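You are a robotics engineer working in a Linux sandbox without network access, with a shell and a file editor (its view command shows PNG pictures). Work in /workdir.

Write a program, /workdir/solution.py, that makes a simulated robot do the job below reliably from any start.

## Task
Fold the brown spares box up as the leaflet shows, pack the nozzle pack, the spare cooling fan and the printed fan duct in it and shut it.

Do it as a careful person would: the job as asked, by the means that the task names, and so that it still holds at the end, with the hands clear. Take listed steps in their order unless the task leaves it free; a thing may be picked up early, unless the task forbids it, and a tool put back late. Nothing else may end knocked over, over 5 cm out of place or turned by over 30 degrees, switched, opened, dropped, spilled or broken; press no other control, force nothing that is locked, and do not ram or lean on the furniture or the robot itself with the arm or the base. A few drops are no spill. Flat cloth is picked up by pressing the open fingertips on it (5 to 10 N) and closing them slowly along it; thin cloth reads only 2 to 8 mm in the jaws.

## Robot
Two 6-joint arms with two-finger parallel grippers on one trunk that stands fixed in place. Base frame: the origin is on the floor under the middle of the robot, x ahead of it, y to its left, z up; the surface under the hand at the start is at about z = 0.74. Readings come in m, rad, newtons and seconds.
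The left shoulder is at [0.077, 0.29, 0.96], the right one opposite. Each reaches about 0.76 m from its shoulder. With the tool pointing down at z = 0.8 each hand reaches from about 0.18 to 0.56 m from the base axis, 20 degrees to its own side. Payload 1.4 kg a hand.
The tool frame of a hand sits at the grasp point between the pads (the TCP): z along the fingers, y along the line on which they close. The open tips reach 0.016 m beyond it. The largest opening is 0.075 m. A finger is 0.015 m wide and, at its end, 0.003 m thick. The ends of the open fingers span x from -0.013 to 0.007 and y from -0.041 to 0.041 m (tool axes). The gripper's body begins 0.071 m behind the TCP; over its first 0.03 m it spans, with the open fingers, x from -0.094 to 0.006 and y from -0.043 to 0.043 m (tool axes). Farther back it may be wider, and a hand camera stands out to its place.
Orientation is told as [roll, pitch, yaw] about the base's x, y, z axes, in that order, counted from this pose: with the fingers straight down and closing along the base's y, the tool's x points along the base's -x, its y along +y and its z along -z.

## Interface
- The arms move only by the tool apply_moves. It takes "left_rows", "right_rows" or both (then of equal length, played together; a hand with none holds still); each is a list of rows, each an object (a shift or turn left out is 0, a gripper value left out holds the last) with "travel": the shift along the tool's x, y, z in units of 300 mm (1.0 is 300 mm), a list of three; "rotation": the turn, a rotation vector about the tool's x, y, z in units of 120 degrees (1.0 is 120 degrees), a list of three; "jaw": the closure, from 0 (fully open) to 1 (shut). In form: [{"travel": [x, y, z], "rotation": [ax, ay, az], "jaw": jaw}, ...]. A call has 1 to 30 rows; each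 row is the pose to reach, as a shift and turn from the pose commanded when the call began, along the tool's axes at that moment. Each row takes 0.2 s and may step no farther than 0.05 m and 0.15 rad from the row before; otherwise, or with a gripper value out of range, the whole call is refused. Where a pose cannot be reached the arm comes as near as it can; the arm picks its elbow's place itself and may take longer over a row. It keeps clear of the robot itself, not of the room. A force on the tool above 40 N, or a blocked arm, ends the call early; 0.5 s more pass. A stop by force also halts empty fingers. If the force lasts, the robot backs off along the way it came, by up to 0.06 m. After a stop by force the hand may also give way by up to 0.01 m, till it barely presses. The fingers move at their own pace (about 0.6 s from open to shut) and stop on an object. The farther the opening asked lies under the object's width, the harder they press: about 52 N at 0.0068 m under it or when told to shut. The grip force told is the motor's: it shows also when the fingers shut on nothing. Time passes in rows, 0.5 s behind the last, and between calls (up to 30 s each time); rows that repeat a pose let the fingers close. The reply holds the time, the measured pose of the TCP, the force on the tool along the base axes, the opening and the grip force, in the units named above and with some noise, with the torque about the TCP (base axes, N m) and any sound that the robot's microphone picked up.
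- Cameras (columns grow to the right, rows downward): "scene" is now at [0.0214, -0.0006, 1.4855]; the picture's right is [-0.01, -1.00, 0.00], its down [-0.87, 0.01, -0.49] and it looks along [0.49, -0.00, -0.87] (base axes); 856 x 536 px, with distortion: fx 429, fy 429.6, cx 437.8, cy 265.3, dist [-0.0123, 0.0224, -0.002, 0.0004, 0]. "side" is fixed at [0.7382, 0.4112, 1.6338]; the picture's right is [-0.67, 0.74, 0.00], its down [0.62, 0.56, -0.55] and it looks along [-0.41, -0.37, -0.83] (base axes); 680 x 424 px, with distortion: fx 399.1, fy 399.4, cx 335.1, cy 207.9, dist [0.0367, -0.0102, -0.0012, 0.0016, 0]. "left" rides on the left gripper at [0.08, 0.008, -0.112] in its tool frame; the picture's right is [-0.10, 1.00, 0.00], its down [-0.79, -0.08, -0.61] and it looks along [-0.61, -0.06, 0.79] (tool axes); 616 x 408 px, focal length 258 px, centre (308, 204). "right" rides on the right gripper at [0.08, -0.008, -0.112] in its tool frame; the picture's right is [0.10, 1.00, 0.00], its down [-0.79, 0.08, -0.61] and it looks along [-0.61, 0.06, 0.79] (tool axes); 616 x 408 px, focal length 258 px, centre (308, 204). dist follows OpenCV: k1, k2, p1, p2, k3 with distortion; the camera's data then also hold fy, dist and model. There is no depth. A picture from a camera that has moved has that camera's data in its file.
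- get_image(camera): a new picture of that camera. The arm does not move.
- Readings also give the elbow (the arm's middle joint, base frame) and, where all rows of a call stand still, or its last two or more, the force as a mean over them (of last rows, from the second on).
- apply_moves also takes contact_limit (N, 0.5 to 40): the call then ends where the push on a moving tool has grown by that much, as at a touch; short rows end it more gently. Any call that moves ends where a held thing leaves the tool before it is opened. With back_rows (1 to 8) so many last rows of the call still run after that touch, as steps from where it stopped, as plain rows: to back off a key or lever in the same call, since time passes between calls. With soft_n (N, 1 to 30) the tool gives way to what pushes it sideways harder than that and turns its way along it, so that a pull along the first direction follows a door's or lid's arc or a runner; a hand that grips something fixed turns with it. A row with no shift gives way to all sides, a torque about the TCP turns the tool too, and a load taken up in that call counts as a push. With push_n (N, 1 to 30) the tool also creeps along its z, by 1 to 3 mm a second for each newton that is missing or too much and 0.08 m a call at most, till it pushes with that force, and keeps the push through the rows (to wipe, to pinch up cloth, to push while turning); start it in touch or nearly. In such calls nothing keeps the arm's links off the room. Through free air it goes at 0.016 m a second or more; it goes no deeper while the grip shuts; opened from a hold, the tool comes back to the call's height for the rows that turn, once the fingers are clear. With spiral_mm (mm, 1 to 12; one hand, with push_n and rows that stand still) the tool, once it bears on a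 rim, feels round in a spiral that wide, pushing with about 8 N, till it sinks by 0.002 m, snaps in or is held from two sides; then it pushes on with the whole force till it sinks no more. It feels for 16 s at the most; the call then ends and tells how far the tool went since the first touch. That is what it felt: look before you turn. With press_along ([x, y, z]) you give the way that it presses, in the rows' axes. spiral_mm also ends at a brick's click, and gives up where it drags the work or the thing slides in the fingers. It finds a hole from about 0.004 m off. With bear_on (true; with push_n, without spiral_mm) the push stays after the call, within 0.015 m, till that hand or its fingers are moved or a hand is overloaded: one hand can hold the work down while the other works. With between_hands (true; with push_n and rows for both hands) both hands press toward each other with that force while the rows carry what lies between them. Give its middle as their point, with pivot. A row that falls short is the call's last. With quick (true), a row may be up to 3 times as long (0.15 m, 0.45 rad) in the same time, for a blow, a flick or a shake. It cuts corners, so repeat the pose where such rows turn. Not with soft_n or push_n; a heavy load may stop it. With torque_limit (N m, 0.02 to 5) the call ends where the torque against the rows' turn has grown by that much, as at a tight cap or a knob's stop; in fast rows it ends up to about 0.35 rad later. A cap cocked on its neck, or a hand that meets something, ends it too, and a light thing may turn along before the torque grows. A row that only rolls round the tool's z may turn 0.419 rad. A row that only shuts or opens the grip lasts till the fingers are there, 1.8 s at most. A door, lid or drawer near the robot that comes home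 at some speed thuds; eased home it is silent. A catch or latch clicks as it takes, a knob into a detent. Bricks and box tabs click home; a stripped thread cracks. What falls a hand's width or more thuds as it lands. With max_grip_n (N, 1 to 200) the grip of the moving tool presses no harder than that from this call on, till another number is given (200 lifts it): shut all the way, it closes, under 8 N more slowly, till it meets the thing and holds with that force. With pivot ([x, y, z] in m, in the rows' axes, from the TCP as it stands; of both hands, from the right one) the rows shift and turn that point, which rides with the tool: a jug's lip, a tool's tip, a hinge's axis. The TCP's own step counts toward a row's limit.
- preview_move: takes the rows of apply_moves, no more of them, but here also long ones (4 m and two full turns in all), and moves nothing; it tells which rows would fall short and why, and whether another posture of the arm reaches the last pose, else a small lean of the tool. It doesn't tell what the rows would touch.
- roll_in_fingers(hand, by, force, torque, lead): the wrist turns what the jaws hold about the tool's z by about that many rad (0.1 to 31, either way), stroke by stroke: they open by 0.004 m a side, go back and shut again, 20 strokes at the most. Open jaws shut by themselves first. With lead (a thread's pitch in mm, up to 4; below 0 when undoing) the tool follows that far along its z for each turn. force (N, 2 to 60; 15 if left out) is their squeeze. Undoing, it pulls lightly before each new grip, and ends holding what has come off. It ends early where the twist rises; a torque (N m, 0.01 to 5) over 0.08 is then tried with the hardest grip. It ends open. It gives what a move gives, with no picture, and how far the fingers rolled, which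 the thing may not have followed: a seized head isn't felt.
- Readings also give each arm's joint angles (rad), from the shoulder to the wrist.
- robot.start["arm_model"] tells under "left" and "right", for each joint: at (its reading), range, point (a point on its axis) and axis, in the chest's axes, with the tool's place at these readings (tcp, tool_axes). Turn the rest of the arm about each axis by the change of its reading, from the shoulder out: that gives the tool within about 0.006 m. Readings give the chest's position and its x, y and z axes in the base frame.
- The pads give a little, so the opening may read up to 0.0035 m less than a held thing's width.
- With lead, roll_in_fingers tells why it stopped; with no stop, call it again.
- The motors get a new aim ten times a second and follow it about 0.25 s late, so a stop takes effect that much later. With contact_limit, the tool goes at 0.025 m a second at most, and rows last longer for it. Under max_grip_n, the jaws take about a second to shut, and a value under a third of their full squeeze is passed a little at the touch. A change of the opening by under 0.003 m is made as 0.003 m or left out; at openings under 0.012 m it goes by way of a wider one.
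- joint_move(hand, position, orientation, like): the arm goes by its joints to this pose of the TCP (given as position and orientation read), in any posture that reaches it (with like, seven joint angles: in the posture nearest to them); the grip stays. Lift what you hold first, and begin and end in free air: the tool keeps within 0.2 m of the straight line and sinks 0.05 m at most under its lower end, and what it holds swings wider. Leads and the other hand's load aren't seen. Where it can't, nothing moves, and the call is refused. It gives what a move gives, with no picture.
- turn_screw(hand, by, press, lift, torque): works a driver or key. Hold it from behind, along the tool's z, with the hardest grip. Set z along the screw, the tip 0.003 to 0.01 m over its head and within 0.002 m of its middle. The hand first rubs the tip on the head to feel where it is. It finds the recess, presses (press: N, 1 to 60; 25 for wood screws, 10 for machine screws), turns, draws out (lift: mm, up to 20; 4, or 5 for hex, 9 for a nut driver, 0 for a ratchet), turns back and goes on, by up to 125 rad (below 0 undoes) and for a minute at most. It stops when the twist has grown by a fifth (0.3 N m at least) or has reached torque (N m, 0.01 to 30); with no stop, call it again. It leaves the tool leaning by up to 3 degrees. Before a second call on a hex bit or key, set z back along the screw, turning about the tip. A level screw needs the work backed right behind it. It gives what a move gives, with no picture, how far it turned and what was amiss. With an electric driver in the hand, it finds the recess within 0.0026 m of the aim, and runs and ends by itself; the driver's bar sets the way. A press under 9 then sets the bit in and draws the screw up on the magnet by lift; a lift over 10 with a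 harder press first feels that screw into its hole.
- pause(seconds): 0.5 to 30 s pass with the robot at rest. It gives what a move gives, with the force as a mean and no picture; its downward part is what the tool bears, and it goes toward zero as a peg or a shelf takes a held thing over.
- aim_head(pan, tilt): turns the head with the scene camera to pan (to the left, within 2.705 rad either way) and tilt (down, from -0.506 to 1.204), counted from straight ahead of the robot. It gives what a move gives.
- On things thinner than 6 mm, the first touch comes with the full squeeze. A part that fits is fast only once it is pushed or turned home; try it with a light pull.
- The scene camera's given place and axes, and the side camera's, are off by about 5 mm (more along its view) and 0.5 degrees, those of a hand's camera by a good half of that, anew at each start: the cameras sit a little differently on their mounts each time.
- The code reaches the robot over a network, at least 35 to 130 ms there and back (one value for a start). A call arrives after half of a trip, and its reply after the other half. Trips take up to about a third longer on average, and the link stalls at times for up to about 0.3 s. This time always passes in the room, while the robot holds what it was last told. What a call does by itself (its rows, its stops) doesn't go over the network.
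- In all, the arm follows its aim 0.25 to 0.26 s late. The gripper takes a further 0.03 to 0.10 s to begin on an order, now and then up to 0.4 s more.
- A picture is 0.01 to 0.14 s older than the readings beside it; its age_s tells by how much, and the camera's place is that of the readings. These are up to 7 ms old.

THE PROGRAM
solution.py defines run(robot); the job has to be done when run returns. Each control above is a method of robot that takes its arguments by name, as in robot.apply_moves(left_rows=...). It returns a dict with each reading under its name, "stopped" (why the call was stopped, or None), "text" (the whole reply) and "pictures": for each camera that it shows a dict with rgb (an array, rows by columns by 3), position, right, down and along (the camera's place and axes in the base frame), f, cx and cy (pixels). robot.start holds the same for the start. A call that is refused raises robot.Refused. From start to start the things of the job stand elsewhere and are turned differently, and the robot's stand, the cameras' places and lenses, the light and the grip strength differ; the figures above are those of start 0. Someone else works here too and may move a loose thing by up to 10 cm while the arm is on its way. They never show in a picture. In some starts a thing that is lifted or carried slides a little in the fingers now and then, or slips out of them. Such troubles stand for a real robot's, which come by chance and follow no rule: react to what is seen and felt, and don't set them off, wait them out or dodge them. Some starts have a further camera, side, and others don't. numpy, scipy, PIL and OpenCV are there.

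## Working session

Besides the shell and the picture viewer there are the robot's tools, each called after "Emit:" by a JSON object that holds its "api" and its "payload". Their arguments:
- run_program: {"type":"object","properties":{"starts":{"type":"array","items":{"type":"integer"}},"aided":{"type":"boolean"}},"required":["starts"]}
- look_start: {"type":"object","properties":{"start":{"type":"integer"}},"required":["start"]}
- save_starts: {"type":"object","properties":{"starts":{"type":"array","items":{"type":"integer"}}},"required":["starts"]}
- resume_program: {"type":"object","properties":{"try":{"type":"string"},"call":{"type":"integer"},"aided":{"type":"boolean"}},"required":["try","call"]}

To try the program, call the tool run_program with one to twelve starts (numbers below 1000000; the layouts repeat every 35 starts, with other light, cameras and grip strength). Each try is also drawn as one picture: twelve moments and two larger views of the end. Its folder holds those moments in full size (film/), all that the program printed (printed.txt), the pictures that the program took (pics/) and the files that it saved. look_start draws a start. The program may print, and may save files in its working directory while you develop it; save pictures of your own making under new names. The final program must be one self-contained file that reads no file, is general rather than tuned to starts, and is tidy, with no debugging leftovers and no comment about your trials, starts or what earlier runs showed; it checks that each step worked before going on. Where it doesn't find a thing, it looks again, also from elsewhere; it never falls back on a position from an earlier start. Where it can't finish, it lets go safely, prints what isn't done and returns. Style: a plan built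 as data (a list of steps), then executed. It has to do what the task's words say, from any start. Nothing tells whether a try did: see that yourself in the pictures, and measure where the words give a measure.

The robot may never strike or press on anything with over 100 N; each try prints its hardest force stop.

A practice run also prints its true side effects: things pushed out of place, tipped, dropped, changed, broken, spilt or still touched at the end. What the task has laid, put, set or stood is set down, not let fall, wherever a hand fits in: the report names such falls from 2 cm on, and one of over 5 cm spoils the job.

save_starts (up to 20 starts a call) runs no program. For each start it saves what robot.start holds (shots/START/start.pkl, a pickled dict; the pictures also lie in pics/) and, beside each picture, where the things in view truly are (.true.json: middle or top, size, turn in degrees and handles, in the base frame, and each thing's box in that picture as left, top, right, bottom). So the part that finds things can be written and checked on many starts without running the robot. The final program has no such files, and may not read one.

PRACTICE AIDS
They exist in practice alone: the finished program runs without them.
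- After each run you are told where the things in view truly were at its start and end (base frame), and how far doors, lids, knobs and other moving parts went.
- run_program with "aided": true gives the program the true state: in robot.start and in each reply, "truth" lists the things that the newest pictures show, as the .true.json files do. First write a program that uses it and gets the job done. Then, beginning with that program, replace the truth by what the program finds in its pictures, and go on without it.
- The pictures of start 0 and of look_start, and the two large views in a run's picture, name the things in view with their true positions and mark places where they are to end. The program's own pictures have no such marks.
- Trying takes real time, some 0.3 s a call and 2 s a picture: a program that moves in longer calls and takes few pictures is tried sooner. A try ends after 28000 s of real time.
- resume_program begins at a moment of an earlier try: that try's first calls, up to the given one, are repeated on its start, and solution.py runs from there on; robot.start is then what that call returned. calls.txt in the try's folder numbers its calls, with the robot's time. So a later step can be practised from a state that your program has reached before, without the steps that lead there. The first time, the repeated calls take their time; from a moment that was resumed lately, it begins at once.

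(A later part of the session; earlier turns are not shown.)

```bash
cd /workdir && cat src/00_head.py src/10_box.py src/20_arm.py
```

```text
"""Fold the spares box as its leaflet shows, pack the three spares in it and shut it."""
import re
from itertools import product

import cv2
import numpy as np
from scipy.spatial.transform import Rotation

HANDS = ("left", "right")
TABLE = 0.74
X, Y, Z = np.eye(3)


class Setback(Exception):
    """A step did not work out; the message says what is amiss."""


# ---------------------------------------------------------------- geometry

def sin(degrees):
    return np.sin(np.radians(degrees))


def cos(degrees):
    return np.cos(np.radians(degrees))


def norm(v):
    return np.linalg.norm(v, axis=-1)


def unit(v):
    v = np.asarray(v, float)
    return v / np.maximum(norm(v), 1e-12)[..., None]


def skew(a):
    return np.array([[0, -a[2], a[1]], [a[2], 0, -a[0]], [-a[1], a[0], 0.0]])


def turn(vector):
    """Rotation matrix of a rotation vector (rad)."""
    angle = np.sqrt(np.dot(vector, vector))
    if angle < 1e-9:
        return np.eye(3)
    k = skew(np.asarray(vector) / angle)
    return np.eye(3) + np.sin(angle) * k + (1 - np.cos(angle)) * k @ k


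def about(axis, degrees):
    return turn(np.asarray(axis, float) * np.radians(degrees))


def rotvec(R):
    v = np.array([R[2, 1] - R[1, 2], R[0, 2] - R[2, 0], R[1, 0] - R[0, 1]]) / 2
    s, c = np.sqrt(v @ v), (R[0, 0] + R[1, 1] + R[2, 2] - 1) / 2
    if c < -0.99:
        return Rotation.from_matrix(R).as_rotvec()
    return v * (np.arctan2(s, c) / s if s > 1e-9 else 1.0)


def squared_up(columns):
    u, _, v = np.linalg.svd(np.array(columns, float).T)
    return u @ v


def read_pose(reply, hand):
    turned = Rotation.from_euler("xyz", reply[hand + "_orientation"]).as_matrix()
    return np.array(reply[hand + "_position"], float), turned @ np.diag([-1.0, 1.0, -1.0])


# ---------------------------------------------------------------- the box's cutting pattern
# Box frame: origin in the middle of the bottom, x along its length, y toward the lid, z up.

CARD = 0.0028


def mirrored(points):
    return [(-x, y) for x, y in reversed(points)]


def whole(half):
    return half + mirrored(half)


SIDE = [(86.5, -65.7), (135.7, -65.7), (135.7, 65.7), (86.5, 65.7)]
FRONT_EAR = [(90, -125), (124.2, -125), (134, -105.7), (134, -65.7), (90, -65.7)]
BACK_EAR = [(90, 65.7), (134, 65.7), (134, 103.3), (123.7, 122), (90, 122)]
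WING = [(82, 124.5), (91, 127), (100.4, 134.6), (110.8, 147.6), (122.5, 168), (122.5, 224), (82, 239)]

# name: panel it hangs on, middle of its crease, direction away from the crease, outline (mm, lying flat)
PANELS = {
    "base": (None, (0, 0), (0, 0), whole([(86.5, -69.1), (86.5, 69.2)])),
    "sideL": ("base", (-86.5, 0), (-1, 0), mirrored(SIDE)),
    "sideR": ("base", (86.5, 0), (1, 0), SIDE),
    "fearL": ("sideL", (-112, -65.7), (0, -1), mirrored(FRONT_EAR)),
    "fearR": ("sideR", (112, -65.7), (0, -1), FRONT_EAR),
    "bearL": ("sideL", (-112, 65.7), (0, 1), mirrored(BACK_EAR)),
    "bearR": ("sideR", (112, 65.7), (0, 1), BACK_EAR),
    "front": ("base", (0, -69.1), (0, -1), whole([(86.5, -118), (86.5, -69.1)])),
    "top": ("front", (0, -118), (0, -1), whole([(84, -124.7), (84, -118)])),
    "inner": ("top", (0, -124.7), (0, -1), whole([(81, -171.5), (84, -124.7)])),
    "back": ("base", (0, 69.2), (0, 1), whole([(86.5, 69.2), (86.5, 118.1)])),
    "lid": ("back", (0, 118.1), (0, 1), whole([(82.4, 118.1), (82.4, 246.2)])),
    "wingL": ("lid", (-82, 182), (-1, 0), mirrored(WING)),
    "wingR": ("lid", (82, 182), (1, 0), WING),
    "flap": ("lid", (0, 246.2), (0, 1), whole([(77, 246.2), (65.5, 286)])),
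}
NAMES = list(PANELS)
INDEX = {name: i for i, name in enumerate(NAMES)}
PARENT = [INDEX.get(p[0], -1) for p in PANELS.values()]
PIVOT = np.array([(*p[1], 0) for p in PANELS.values()]) / 1000
AWAY = np.array([(*p[2], 0) for p in PANELS.values()], float)
AXIS = np.cross(AWAY, Z)
OUTLINE = [np.array(p[3]) / 1000 for p in PANELS.values()]


def carried():
    """carried()[i, j]: folding crease i moves panel j."""
    table = np.eye(len(NAMES), dtype=bool)
    for j in range(1, len(NAMES)):
        table[:, j] |= table[:, PARENT[j]]
    return table


def half_planes(outline):
    along = np.roll(outline, -1, 0) - outline
    normals = unit(np.stack([along[:, 1], -along[:, 0]], 1))
    return normals, (normals * outline).sum(1)


CARRIES = carried()
BOUNDS = [half_planes(o) for o in OUTLINE]


def edge_samples(step=0.004):
    """Points along all panel edges: panel number, place, outward normal."""
    rows = []
    for i, outline in enumerate(OUTLINE):
        for a, b, normal in zip(outline, np.roll(outline, -1, 0), BOUNDS[i][0]):
            count = max(1, int(norm(b - a) / step))
            for share in (np.arange(count) + 0.5) / count:
                p = a + (b - a) * share
                on_tab = NAMES[i] == "inner" and p[1] < -0.171 and 0.032 < abs(p[0]) < 0.065
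                rows.append((i, *(p + normal * 0.0025 * on_tab), 0, *normal, 0))
    rows = np.array(rows)
    return rows[:, 0].astype(int), rows[:, 1:4], rows[:, 4:7]


EDGE_PANEL, EDGE_POINT, EDGE_NORMAL = edge_samples()


class Box:
    """The box at one pose with one set of crease angles (rad)."""

    def __init__(self, p, R, angles):
        self.p, self.R, self.angles = np.array(p, float), R, np.array(angles, float)
        turns, shifts = [R], [self.p]
        for i in range(1, len(NAMES)):
            fold = turn(AXIS[i] * angles[i])
            turns.append(turns[PARENT[i]] @ fold)
            shifts.append(turns[PARENT[i]] @ (PIVOT[i] - fold @ PIVOT[i]) + shifts[PARENT[i]])
        self.turns, self.shifts = np.array(turns), np.array(shifts)

    def __getitem__(self, name):
        return np.degrees(self.angles[INDEX[name]])

    @property
    def yaw(self):
        return np.degrees(np.arctan2(self.R[1, 0], self.R[0, 0]))

    def folded(self, **degrees):
        angles = self.angles.copy()
        for name, angle in degrees.items():
            angles[INDEX[name]] = np.radians(angle)
        return Box(self.p, self.R, angles)

    def at(self, *mm, on="base"):
        """Where a point of the flat pattern (mm) now is."""
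        return self.turns[INDEX[on]] @ np.array(mm) / 1000 + self.shifts[INDEX[on]]

    def cast(self, eye, points, skip=None):
        """First panel on the rays from eye through points, and how far along (1 is at the point)."""
        nearest, panel = np.full(len(points), np.inf), np.full(len(points), -1)
        for i, (normals, limits) in enumerate(BOUNDS):
            origin, rays = (eye - self.shifts[i]) @ self.turns[i], (points - eye) @ self.turns[i]
            share = (np.sign(origin[2]) * CARD / 2 - origin[2]) / np.where(abs(rays[:, 2]) < 1e-9, 1e-9, rays[:, 2])
            hit = (share > 0) & (share < nearest)
            hit &= ((origin[:2] + share[:, None] * rays[:, :2]) @ normals.T < limits).all(1)
            if skip is not None:
                hit &= skip != i
            nearest[hit], panel[hit] = share[hit], i
        return panel, nearest

    def distance(self, points, skip=()):
        """Distance of each point from the card."""
        least = np.full(points.shape[:-1], np.inf)
        for i, (normals, limits) in enumerate(BOUNDS):
            if NAMES[i] not in skip:
                local = (points - self.shifts[i]) @ self.turns[i]
                beside = norm(np.maximum(local[..., :2] @ normals.T - limits, 0))
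                least = np.minimum(least, np.hypot(beside, np.maximum(abs(local[..., 2]) - CARD / 2, 0)))
        return least


class Crease:
    """A place on a crease, with angles counted from the plane of the panel that it hangs on."""

    def __init__(self, box, name, along=0.0):
        i = INDEX[name]
        parent = box.turns[PARENT[i]]
        self.axis, self.out, self.up = parent @ AXIS[i], parent @ AWAY[i], parent[:, 2]
        self.origin = box.turns[i] @ (PIVOT[i] + abs(AXIS[i]) * along / 1000) + box.shifts[i]

    def way(self, angle):
        return self.out * cos(angle) + self.up * sin(angle)

    def at(self, radius, angle=0.0, above=0.0):
        """A point (mm) of the panel when it stands at this angle."""
        return self.origin + (self.way(angle) * radius + self.way(angle + 90) * above) / 1000

    def astride(self, angle, inner, pitch=0.0):
        """Tool axes with the hand out along the panel and the finger `inner` on its inner face."""
        z, y = -self.way(angle), inner * self.way(angle + 90)
        return np.column_stack([np.cross(y, z), y, z]) @ about(Y, pitch)


# ---------------------------------------------------------------- arms

JOINTS = [0, 1, 3, 4, 5, 6]                       # of the seven told, the third is fixed
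SERVO = np.array([80, 80, 80, 10, 10, 10.0])      # N m per rad
REACH = 0.016                                     # fingertips beyond the TCP
OPEN = 0.075

# What is estimated of an arm, with its spread at the outset.
ERRORS = {
    "zero": np.radians([1.5, 1.5, 1.5, 2, 2, 2]),                 # joint zeros
    "foot": np.array([0.007, 0.007, 0.005, 0.01, 0.01, 0.01]),    # place of the arm's foot
    "mount": np.array([0.003, 0.003, 0.003, 0.006, 0.006, 0.006]),  # hand camera
    "flex": np.array([1e-6, 0.0007, 0.0015, 0.004, 0.006, 1e-6]),   # rad per N m between motor and link
    "play": np.array([0.002, 0.0015, 0.0015, 0.003, 0.004, 0.004]),  # the rest, valid near one posture
}
USUAL_FLEX = np.array([0.001, 0.001, 0.0012, 0.012, 0.012, 0.012])
FRICTION = np.array([0.0032, 0.0062, 0.0055, 0.004, 0.0038, 0.0038])    # rad by which a joint trails
BACKLASH = np.array([0.003, 0, 0, 0, 0.001, 0.0005])


class Arm:
    """Kinematics of one arm, as read and as it truly is."""

    def __init__(self, hand, start):
        model, chest = start["arm_model"][hand], np.array(start["chest position"], float)
        self.hand = hand
        self.rest = np.array(model["at"])[JOINTS]
        self.limits = np.array(model["range"])[JOINTS].T
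        self.points = np.array(model["point"])[JOINTS] + chest
        self.axes = unit(np.array(model["axis"])[JOINTS])
        self.tcp, self.tool = np.array(model["tcp"]) + chest, squared_up(model["tool_axes"])
        self.skews = np.array([skew(a) for a in self.axes])
        self.errors = {name: np.zeros(6) for name in ERRORS}
        p, R = read_pose(start, hand)
        camera = Camera(start["pictures"][hand])
        self.eye, self.eye_axes = R.T @ (camera.p - p), R.T @ camera.R
        self.read(start)
        self.aim_here()

    def read(self, reply):
        self.q = np.array(reply[self.hand + "_joint angles"])[JOINTS]
        self.told = read_pose(reply, self.hand)
        self.gap = reply[self.hand + "_finger_gap"]
        self.grip = reply[self.hand + "_grip_force"]
        self.force = np.array(reply[self.hand + "_contact_force"])

    def aim_here(self):
        self.wanted, self.lead = self.q.copy(), np.zeros(6)
        self.aim, self.aim_pose = self.q.copy(), self.told

    def rows(self, path):
        """Rows that take the joints along the path, each aimed ahead by what its friction holds back."""
        (origin, axes), rows = self.aim_pose, []
        for q, gap in path:
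            self.lead = np.clip(self.lead + 2.5 * (q - self.wanted), -FRICTION, FRICTION)
            self.wanted, self.aim = q, np.clip(q + self.lead, self.limits[0] + 0.005, self.limits[1] - 0.005)
            p, R = self.aim_pose = self.chain(self.aim)[:2]
            rows.append({"travel": (axes.T @ (p - origin) / 0.3).tolist(),
                         "rotation": (rotvec(axes.T @ R) / np.radians(120)).tolist(),
                         "jaw": float(np.clip(1 - gap / OPEN, 0, 1))})
        return rows

    def facing(self, bearing):
        """An easy posture with the arm turned this way (rad)."""
        here = np.arctan2(*np.cross(self.axes[1], Z)[1::-1])
        first = self.rest[0] + (bearing - here) * np.sign(self.axes[0, 2])
        return np.array([first, 0.4, 1.4, 1.3, 1.57, 0.0])

    def chain(self, q):
        """TCP, tool axes, joint points and joint axes by the model alone."""
        d = (q - self.rest)[:, None, None]
        steps = np.eye(3) + np.sin(d) * self.skews + (1 - np.cos(d)) * self.skews @ self.skews
        R, t, points, axes = np.eye(3), np.zeros(3), np.empty((6, 3)), np.empty((6, 3))
        for i in range(6):
            points[i], axes[i] = R @ self.points[i] + t, R @ self.axes[i]
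            R = R @ steps[i]
            t = points[i] - R @ self.points[i]
        return R @ self.tcp + t, R @ self.tool, points, axes

    @staticmethod
    def jacobian(point, points, axes):
        r = point - points
        sweep = axes[:, [1, 2, 0]] * r[:, [2, 0, 1]] - axes[:, [2, 0, 1]] * r[:, [1, 2, 0]]
        return np.vstack([sweep.T, axes.T])

    def weight(self, q):
        """Torque of the arm's own weight on each joint."""
        _, R, at, axes = self.chain(q)
        places = np.array([at[0], (at[1] + at[2]) / 2, (at[2] + at[3]) / 2, (at[3] + at[4]) / 2, at[5],
                           at[5] + 0.04 * R[:, 2]])
        weights = 9.81 * np.array([0, 1.47, 0.98, 0.47, 0.4, 0.6])
        borne = np.cumsum(weights[::-1])[::-1, None]
        lever = np.cumsum((places * weights[:, None])[::-1], 0)[::-1] - borne * at
        return axes[:, 1] * lever[:, 0] - axes[:, 0] * lever[:, 1]

    def load(self, q, aim):
        return self.weight(q) - SERVO * (aim - q)

    def slip(self, q, aim):
        """How far the links stand from their motors."""
        e = self.errors
        slack = BACKLASH * np.tanh((aim - q) / 0.002)
        return e["zero"] + e["play"] + (USUAL_FLEX + e["flex"]) * self.load(q, aim) - slack

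    def true_chain(self, q, aim=None):
        p, R, points, axes = self.chain(q + self.slip(q, q if aim is None else aim))
        foot, tilt = self.points[0], turn(self.errors["foot"][3:])
        shift = foot + self.errors["foot"][:3]
        return tilt @ (p - foot) + shift, tilt @ R, (points - foot) @ tilt.T + shift, axes @ tilt.T

    def pose(self):
        return self.true_chain(self.q, self.aim)[:2]

    def solve(self, p, R, q, margin=0.03):
        """Readings at which the tool truly has this pose, and what is left to go (m)."""
        foot, tilt = self.points[0], turn(self.errors["foot"][3:])
        p, R = tilt.T @ (p - foot - self.errors["foot"][:3]) + foot, tilt.T @ R
        for _ in range(2):
            slip, last = self.slip(q, q), np.inf
            for _ in range(30):
                here, axes_here, points, axes = self.chain(q + slip)
                error = np.r_[p - here, 0.2 * rotvec(R @ axes_here.T)]
                left = norm(error)
                if left < 5e-5 or abs(last - left) < 1e-5:
                    break
                J = self.jacobian(here, points, axes) * np.array([1, 1, 1, 0.2, 0.2, 0.2])[:, None]
                step = np.linalg.solve(J.T @ J + 5e-5 * np.eye(6), J.T @ error)
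                step *= min(1, 0.4 / abs(step).max())
                q, last = np.clip(q + step, self.limits[0] + margin, self.limits[1] - margin), left
            if left > 0.01:
                break
        return q, left

    def straining(self, q, point, force, torque):
        """How far beyond q to aim so that the tool exerts this force at point, and this torque."""
        _, _, points, axes = self.true_chain(q)
        return self.jacobian(point, points, axes).T @ np.r_[force, torque] * (1 / SERVO + USUAL_FLEX)
```

```bash
cd /workdir && cat src/30_vision.py src/40_belief.py src/45_room.py
```

```text
# ---------------------------------------------------------------- pictures

class Camera:
    def __init__(self, picture):
        self.p = np.array(picture["position"], float)
        self.R = squared_up([picture["right"], picture["down"], picture["along"]])
        self.told = self.p, self.R
        self.f = np.array([picture["f"], picture.get("fy", picture["f"])])
        self.centre = np.array([picture["cx"], picture["cy"]]) - 0.5
        self.dist = np.array(picture.get("dist", np.zeros(5)), float)
        self.image = cv2.GaussianBlur(np.asarray(picture["rgb"], np.float32), (0, 0), 0.6)
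        self.size = np.array(self.image.shape[1::-1])

    def project(self, points):
        local = (points - self.p) @ self.R
        depth = np.maximum(local[..., 2], 1e-3)
        x, y = local[..., 0] / depth, local[..., 1] / depth
        k1, k2, p1, p2, k3 = self.dist
        r2 = np.minimum(x * x + y * y, 3)
        swell = 1 + k1 * r2 + k2 * r2 ** 2 + k3 * r2 ** 3
        return np.stack([x * swell + 2 * p1 * x * y + p2 * (r2 + 2 * x * x),
                         y * swell + p1 * (r2 + 2 * y * y) + 2 * p2 * x * y], -1) * self.f + self.centre

    def sees(self, points, border=4):
        uv = self.project(points)
        ahead = (points - self.p) @ self.R[:, 2] > np.maximum(0.03, 0.45 * norm(points - self.p))
        return ahead & (uv > border).all(-1) & (uv < self.size - 1 - border).all(-1)

    def rays(self, uv):
        matrix = np.array([[self.f[0], 0, self.centre[0]], [0, self.f[1], self.centre[1]], [0, 0, 1]])
        flat = cv2.undistortPoints(np.array(uv, float).reshape(-1, 1, 2), matrix, self.dist).reshape(-1, 2)
        return np.c_[flat, np.ones(len(flat))] @ self.R.T

    def colours(self, uv):
        uv = uv.astype(np.float32)
        return cv2.remap(self.image, uv[..., 0], uv[..., 1], cv2.INTER_LINEAR, borderMode=cv2.BORDER_REPLICATE)

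    def across(self, points, along, out):
        """For edge points: pixel, outward normal in the picture, and pixels outward per metre moved."""
        uv = self.project(points)
        tangent = self.project(points + along * 0.001) - uv
        normal = unit(np.stack([tangent[:, 1], -tangent[:, 0]], 1))
        scale = ((self.project(points + out * 0.001) - uv) * normal).sum(1)[:, None] * 1000
        return uv, normal * np.sign(scale), out * abs(scale)

    def profiles(self, uv, normal, reach):
        steps = np.arange(-reach, reach + 1.0)
        return steps, self.colours(uv[:, None] + normal[:, None] * steps[:, None])


def warmth(rgb):
    """About 0.26 on card, 0 on grey things and below that on the mat, in light and shade alike."""
    return (2 * rgb[..., 0] - rgb[..., 1] - rgb[..., 2]) / (rgb.sum(-1) + 20)


def best_peaks(steps, slope, score, radius, least):
    """Offset of the best peak of slope in each profile; nan where there is none."""
    peak = np.pad((slope[:, 1:-1] >= slope[:, :-2]) & (slope[:, 1:-1] > slope[:, 2:]), ((0, 0), (1, 1)))
    score = score * peak * (abs(steps) <= radius[:, None])
    k = (score * np.exp(-0.5 * (steps / radius[:, None]) ** 2)).argmax(1).clip(1, len(steps) - 2)
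    i = np.arange(len(k))
    before, top, after = slope[i, k - 1], slope[i, k], slope[i, k + 1]
    fine = np.clip(0.5 * (before - after) / np.minimum(before - 2 * top + after, -1e-6), -1, 1)
    return np.where(score[i, k] > least, steps[k] + fine, np.nan)


class Edges:
    """The box's edges that a camera should see."""

    def __init__(self, camera, box, hidden=None):
        turns, shifts = box.turns[EDGE_PANEL], box.shifts[EDGE_PANEL]
        eye = np.einsum("nij,ni->nj", turns, camera.p - shifts)
        face = np.sign(eye[:, 2]) * np.where(((eye - EDGE_POINT) * EDGE_NORMAL).sum(1) > 0, -1, 1)
        points = np.einsum("nij,nj->ni", turns, EDGE_POINT + face[:, None] * Z * CARD / 2) + shifts
        normals = np.einsum("nij,nj->ni", turns, EDGE_NORMAL)
        along = np.cross(turns[:, :, 2], normals)
        out = np.cross(unit(points - camera.p), along)
        k = np.flatnonzero(camera.sees(points) & (norm(out) > 0.3))
        if hidden is not None:
            k = k[~hidden(camera.p, points[k])]
        points, along, out, distance = points[k], along[k], unit(out[k]), norm(points[k] - camera.p)
        outward = 0.004 * normals[k] + face[k, None] * turns[k, :, 2] * CARD / 2
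        out *= np.sign((outward * out).sum(1))[:, None]
        pixel = out * (distance / camera.f[0])[:, None]
        _, near = box.cast(camera.p, points - 1.5 * pixel, EDGE_PANEL[k])
        behind, beyond = box.cast(camera.p, points + 3 * pixel)
        level = abs((box.turns[behind, :, 2] * turns[k, :, 2]).sum(1)) > 0.9
        keep = (np.minimum(near, beyond) > 1 - 0.003 / distance) & ~(level & (abs(beyond - 1) * distance < 0.012))
        self.camera, self.panel, self.on_card = camera, EDGE_PANEL[k[keep]], behind[keep] >= 0
        self.points = points[keep]
        self.uv, self.normal, self.pull = camera.across(points[keep], along[keep], out[keep])

    def strengths(self, reach):
        steps, rgb = self.camera.profiles(self.uv, self.normal, reach + 4)
        light, warm = rgb.sum(-1), warmth(rgb)
        inside, outside = (warm[:, :-6] + warm[:, 1:-5]) / 2, (warm[:, 6:] + warm[:, 5:-1]) / 2
        tint = 2 * rgb[..., 0] - rgb[..., 1] - rgb[..., 2]
        fade, shade = tint[:, 2:-4] - tint[:, 4:-2], abs(light[:, 2:-4] - light[:, 4:-2])
        finger = (light[:, 6:] < 0.45 * light[:, :-6]) & (outside > -0.05)
        card = (inside > 0.13) & (inside < 0.42)
        against_room = np.where(card & (outside < 0.09) & ~finger, fade / (light[:, :-6] + 60), 0)
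        against_card = np.where(card & (outside > 0.13), shade / (light[:, :-6] + light[:, 6:] + 60), 0)
        on_card = self.on_card[:, None]
        return steps[3:-3], np.where(on_card, shade, fade), np.where(on_card, against_card, against_room)

    def offsets(self, radius):
        """How many pixels farther out each edge is found; nan where it is not."""
        return best_peaks(*self.strengths(int(radius.max())), radius, 0.025)


FINGER_LINE = np.array([(7, 6.6, -8), (7, 2.7, 15), (6.6, 0, 15.7), (-5, 0, 16), (-14, 0, 6)]) / 1000


def finger_edges(gap):
    """Points and directions along the outline of both fingertips, in the tool frame."""
    points, along = [], []
    for side in (-1, 1):
        line = (FINGER_LINE + Y * gap / 2) * [1, side, 1]
        for j, (a, b) in enumerate(zip(line, line[1:])):
            for share in [0.5] * 4 if j == 1 else np.linspace(0.2, 0.85, 5):
                points.append(a + (b - a) * share)
                along.append(unit(b - a) * side)
    return np.array(points), np.array(along)


# ---------------------------------------------------------------- what is known of box, arms and cameras

def layout():
    sizes = [("box", 6), ("creases", len(NAMES)), ("scene", 6)]
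    sizes += [((hand, name), 6) for hand in HANDS for name in ERRORS]
    ends = np.cumsum([size for _, size in sizes])
    return {key: slice(end - size, end) for (key, size), end in zip(sizes, ends)}, ends[-1]


SLOT, STATES = layout()


class Belief:
    """A Kalman filter over the box's pose and creases and the errors of arms and cameras."""

    def __init__(self, arms):
        self.arms = arms
        self.box = Box([0.4, 0, TABLE + CARD / 2], np.eye(3), np.zeros(len(NAMES)))
        self.scene = np.zeros(6)
        self.P = np.eye(STATES) * 1e-12
        self.doubt(SLOT["scene"], [0.005, 0.005, 0.007, 0.009, 0.009, 0.009])
        for hand in HANDS:
            for name, spread in ERRORS.items():
                self.doubt(SLOT[hand, name], spread)
        self.seen_at = {hand: arms[hand].q.copy() for hand in HANDS}

    def doubt(self, slot, spread):
        """Forget these states but for the given spread."""
        self.P[slot, :] = self.P[:, slot] = 0
        self.P[slot, slot] = np.diag(np.square(spread) + 1e-12)

    def place(self, x, y, yaw, shift=0.008, twist=2.0):
        """The box lies on the table about here."""
        self.box = Box([x, y, TABLE + CARD / 2], about(Z, yaw), self.box.angles)
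        self.doubt(SLOT["box"], [shift, shift, 0.0003, 0.002, 0.002, np.radians(twist)])

    def loosen(self, shift, twist):
        """The box may have slid this far (m, degrees)."""
        self.P[SLOT["box"], SLOT["box"]] += np.diag([shift, shift, 0, 0, 0, np.radians(twist)]) ** 2

    def expect(self, spread, **degrees):
        self.box = self.box.folded(**degrees)
        for name in degrees:
            i = SLOT["creases"].start + INDEX[name]
            self.doubt(slice(i, i + 1), [np.radians(spread)])

    def spread(self, name):
        i = SLOT["creases"].start + INDEX[name]
        return np.degrees(np.sqrt(self.P[i, i]))

    def snapshot(self):
        return self.box, self.scene, {hand: dict(arm.errors) for hand, arm in self.arms.items()}

    def shift_from(self, snapshot, dx):
        box, scene, errors = snapshot
        move = dx[SLOT["box"]]
        self.box = Box(box.p + move[:3], turn(move[3:]) @ box.R, box.angles + dx[SLOT["creases"]])
        self.scene = scene + dx[SLOT["scene"]]
        for hand, arm in self.arms.items():
            arm.errors = {name: errors[hand][name] + dx[SLOT[hand, name]] for name in ERRORS}

    def fade_play(self, hand):
        """What a picture told of an arm's play holds only near that posture."""
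        arm, slot = self.arms[hand], SLOT[hand, "play"]
        kept = 0.9 * np.exp(-norm(arm.q - self.seen_at[hand]) / 0.3)
        self.P[slot, :] *= kept
        self.P[:, slot] *= kept
        self.P[slot, slot] += np.diag(ERRORS["play"] ** 2) * (1 - kept ** 2)
        arm.errors["play"] = arm.errors["play"] * kept
        self.seen_at[hand] = arm.q.copy()

    def set_camera(self, camera, name):
        """Put the camera where it truly is; return how it moves with each state."""
        J = np.zeros((6, STATES))
        if name not in HANDS:
            camera.p, camera.R = camera.told[0] + self.scene[:3], turn(self.scene[3:]) @ camera.told[1]
            J[:, SLOT["scene"]] = np.eye(6)
            return J
        arm = self.arms[name]
        p, R, points, axes = arm.true_chain(arm.q, arm.aim)
        mount = arm.errors["mount"]
        camera.p, camera.R = p + R @ (arm.eye + mount[:3]), R @ turn(mount[3:]) @ arm.eye_axes
        joints = arm.jacobian(camera.p, points, axes)
        J[:, SLOT[name, "zero"]] = J[:, SLOT[name, "play"]] = joints
        J[:, SLOT[name, "flex"]] = joints * arm.load(arm.q, arm.aim)
        J[:, SLOT[name, "mount"]] = np.kron(np.eye(2), R)
        J[:, SLOT[name, "foot"]] = np.block([[np.eye(3), -skew(camera.p - points[0])], [np.zeros((3, 3)), np.eye(3)]])
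        return J

    def box_rows(self, edges, camera_moves):
        """Pixels that each edge point moves outward per unit of each state."""
        box, pull, points = self.box, edges.pull, edges.points
        H = -np.c_[pull, np.cross(points - edges.camera.p, pull)] @ camera_moves
        H[:, SLOT["box"]] += np.c_[pull, np.cross(points - box.p, pull)]
        for i in range(1, len(NAMES)):
            pivot, axis = box.turns[i] @ PIVOT[i] + box.shifts[i], box.turns[i] @ AXIS[i]
            H[:, SLOT["creases"].start + i] = np.cross(points - pivot, pull) @ axis * CARRIES[i, edges.panel]
        return H

    def refine(self, measure, radii):
        """Fit the states to what measure(radius, P) finds, searching ever more narrowly."""
        start, dx, P = self.snapshot(), np.zeros(STATES), self.P
        prior = np.linalg.inv(self.P)
        for radius in radii:
            H, offsets, noise, searched = measure(radius, self.P)
            found = np.isfinite(offsets)
            H, offsets, noise, step = H[found], offsets[found], noise[found], np.zeros(STATES)
            for _ in range(5):
                weight = 1 / (1 + ((offsets - H @ step) / np.maximum(0.7, searched[found] / 4)) ** 2) / noise ** 2
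                P = np.linalg.inv(H.T * weight @ H + prior)
                step = P @ (H.T * weight @ offsets - prior @ dx)
            dx = dx + step
            self.shift_from(start, dx)
        self.P = (P + P.T) / 2

    def see_box(self, camera, name, hidden=None):
        """Take in a picture; return the box's edges and which of them are where they should be."""
        def measure(radius, P):
            camera_moves = self.set_camera(camera, name)
            edges = Edges(camera, self.box, hidden)
            if len(edges.uv) == 0:
                return np.zeros((0, STATES)), np.zeros(0), np.zeros(0), np.zeros(0)
            H = self.box_rows(edges, camera_moves)
            searched = np.clip(2.5 * np.sqrt((H @ P * H).sum(1)), 3, radius)
            return H, edges.offsets(searched), np.where(edges.on_card, 2.0, 1.0), searched

        self.refine(measure, (40, 28, 20, 14, 9, 6, 4, 3, 3) if name in HANDS else (12, 9, 6, 4, 3, 3))
        self.set_camera(camera, name)
        edges = Edges(camera, self.box, hidden)
        return edges, abs(edges.offsets(np.full(len(edges.uv), 3))) < 1.5 if len(edges.uv) else np.zeros(0, bool)

    def scan(self, camera, name, angles, hidden):
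        """Of these angles of a crease, the one that the picture bears out best."""
        scores = []
        for angle in angles:
            edges = Edges(camera, self.box.folded(**{name: angle}), hidden)
            own = CARRIES[INDEX[name], edges.panel]
            offsets = edges.offsets(np.full(len(own), 5))[own] if own.any() else np.zeros(0)
            scores.append((np.nan_to_num(np.exp(-(offsets / 3) ** 2)) - 0.3).sum())
        return angles[int(np.argmax(scores))]

    def see_fingers(self, camera, hand):
        """The open fingertips show how the hand's camera sits on its mount."""
        arm = self.arms[hand]
        tips, along = finger_edges(arm.gap)

        def measure(radius, _):
            self.set_camera(camera, hand)
            p, R = arm.pose()
            points = tips @ R.T + p
            uv, normal, pull = camera.across(points, along @ R.T, unit(np.cross(points - camera.p, along @ R.T)))
            steps, rgb = camera.profiles(uv, normal, radius + 2)
            light, searched = rgb.sum(-1), np.full(len(uv), radius)
            slope = light[:, 2:] - light[:, :-2]
            H = np.zeros((len(uv), STATES))
            H[:, SLOT[hand, "mount"]] = -np.c_[pull @ R, np.cross(points - camera.p, pull) @ R]
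            offsets = best_peaks(steps[1:-1], slope, slope / (light[:, :-2] + 60), searched, 0.2)
            return H, offsets, np.full(len(uv), 0.8), searched

        self.refine(measure, (14, 9, 5, 3, 3))


# ---------------------------------------------------------------- keeping clear

def hand_balls():
    """Balls that fill the hand: centre with the jaws shut, side that it opens to, radius."""
    rows = []
    for depth in (0.0015, 0.010, 0.020, 0.032, 0.046, 0.060, 0.074):
        r = np.interp(depth, (0, 0.026, 0.046, 0.066), (0.003, 0.007, 0.015, 0.024)) / 2
        for x in np.linspace(0.007 - r, r - 0.005 - 0.93 * depth, 2 + int(depth / 0.012)):
            rows += [(x, side * r, REACH - depth, side, r) for side in (-1, 1)]
    rows += [(x, y, -0.087, 0, 0.017) for x in (-0.079, -0.056, -0.032, -0.009) for y in (-0.03, 0, 0.03)]
    rows += [(-0.044, 0, -0.115, 0, 0.033), (-0.044, 0, -0.15, 0, 0.033)]
    rows += [(0.08, 0, -0.112, 0, 0.022), (0.045, 0, -0.122, 0, 0.012), (0.015, 0, -0.122, 0, 0.012)]
    rows = np.array(rows)
    return rows[:, :3], rows[:, 3], rows[:, 4]


HAND_BALLS, HAND_SIDES, HAND_RADII = hand_balls()
RADII = np.r_[HAND_RADII, 0.036, 0.036, np.full(9, 0.045)]
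FINGER_BALLS = np.r_[HAND_SIDES != 0, np.zeros(11, bool)]


def balls(arm, q, gap):
    """Centres of the balls that fill hand and arm."""
    p, R, at, axes = arm.true_chain(q)
    hand = (HAND_BALLS + np.outer(HAND_SIDES, Y) * gap / 2) @ R.T + p
    return np.vstack([hand, at[4], at[4] + 0.025 * axes[4], np.linspace(at[3], at[2], 6),
                      np.linspace(at[2], at[1], 5)[1:4]])


def block_distance(points, middle, axes, half):
    beyond = abs((points - middle) @ axes) - half
    return norm(np.maximum(beyond, 0)) + np.minimum(beyond.max(-1), 0)


PLATFORM = np.array([-0.06, 0, 0.86]), np.eye(3), np.array([0.2, 0.42, 0.03])


class Room:
    """What the arms have to keep clear of."""

    def __init__(self, arms):
        self.arms, self.blocks = arms, {"platform": PLATFORM}
        self.dice = np.random.default_rng(0)

    def clearance(self, hand, q, gap, box=None, other=None):
        """Least room round the arm; without a box, the fingers may touch the table."""
        points = balls(self.arms[hand], q, gap)
        room = points[:, 2] - TABLE + (FINGER_BALLS if box is None else 0)
        for block in self.blocks.values():
            room = np.minimum(room, block_distance(points, *block))
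        if box is not None:
            room = np.minimum(room, box.distance(points))
        if other is not None:
            room = np.minimum(room, (norm(points[:, None] - other) - RADII).min(1) - 0.015)
        return (room - RADII).min()

    def route(self, hand, first, last, gap, box, other, margin=0.025):
        """Postures that lead from first to last through free air."""
        arm = self.arms[hand]
        ends = [self.clearance(hand, q, gap, box, other) - 0.002 for q in (first, last)]

        def free(a, b):
            for share in self.dice.permutation(np.linspace(0, 1, int(abs(b - a).max() / 0.03) + 2)):
                q = a + (b - a) * share
                wanted = min(margin, *(room + 0.03 * abs(q - end).max() for room, end in zip(ends, (first, last))))
                if self.clearance(hand, q, gap, box, other) < wanted:
                    return False
            return True

        def raised(q, lift):
            p, R = arm.true_chain(q)[:2]
            return arm.solve(p + lift, R, q)[0]

        if free(first, last):
            return [last]
        for attempt in range(60):
            lifts = Z * (0.04 + 0.02 * min(attempt, 6)) + self.dice.normal(size=(2, 3)) * 0.05 * (attempt > 4)
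            a, b = raised(first, lifts[0]), raised(last, lifts[1])
            middle = raised((a + b) / 2, Z * 0.05 + self.dice.normal(size=3) * 0.06) if attempt > 15 else (a + b) / 2
            if free(first, a) and free(b, last) and free(a, middle) and free(middle, b):
                return [a, middle, b, last]
        raise Setback(f"the {hand} arm finds no free way")

    def hides(self, eye, points):
        """Which points an arm hides from the eye."""
        hidden = np.zeros(len(points), bool)
        length = norm(points - eye)
        rays = (points - eye) / length[:, None]
        for arm in self.arms.values():
            centres = balls(arm, arm.q, arm.gap) - eye
            ahead = rays @ centres.T
            inside = norm(centres) ** 2 - ahead ** 2 < (1.2 * RADII + 0.004) ** 2
            hidden |= (inside & (ahead > RADII) & (ahead < length[:, None]) & (norm(centres) > 1.6 * RADII)
                       & (norm(centres) > 0.045)).any(1)
        return hidden
```

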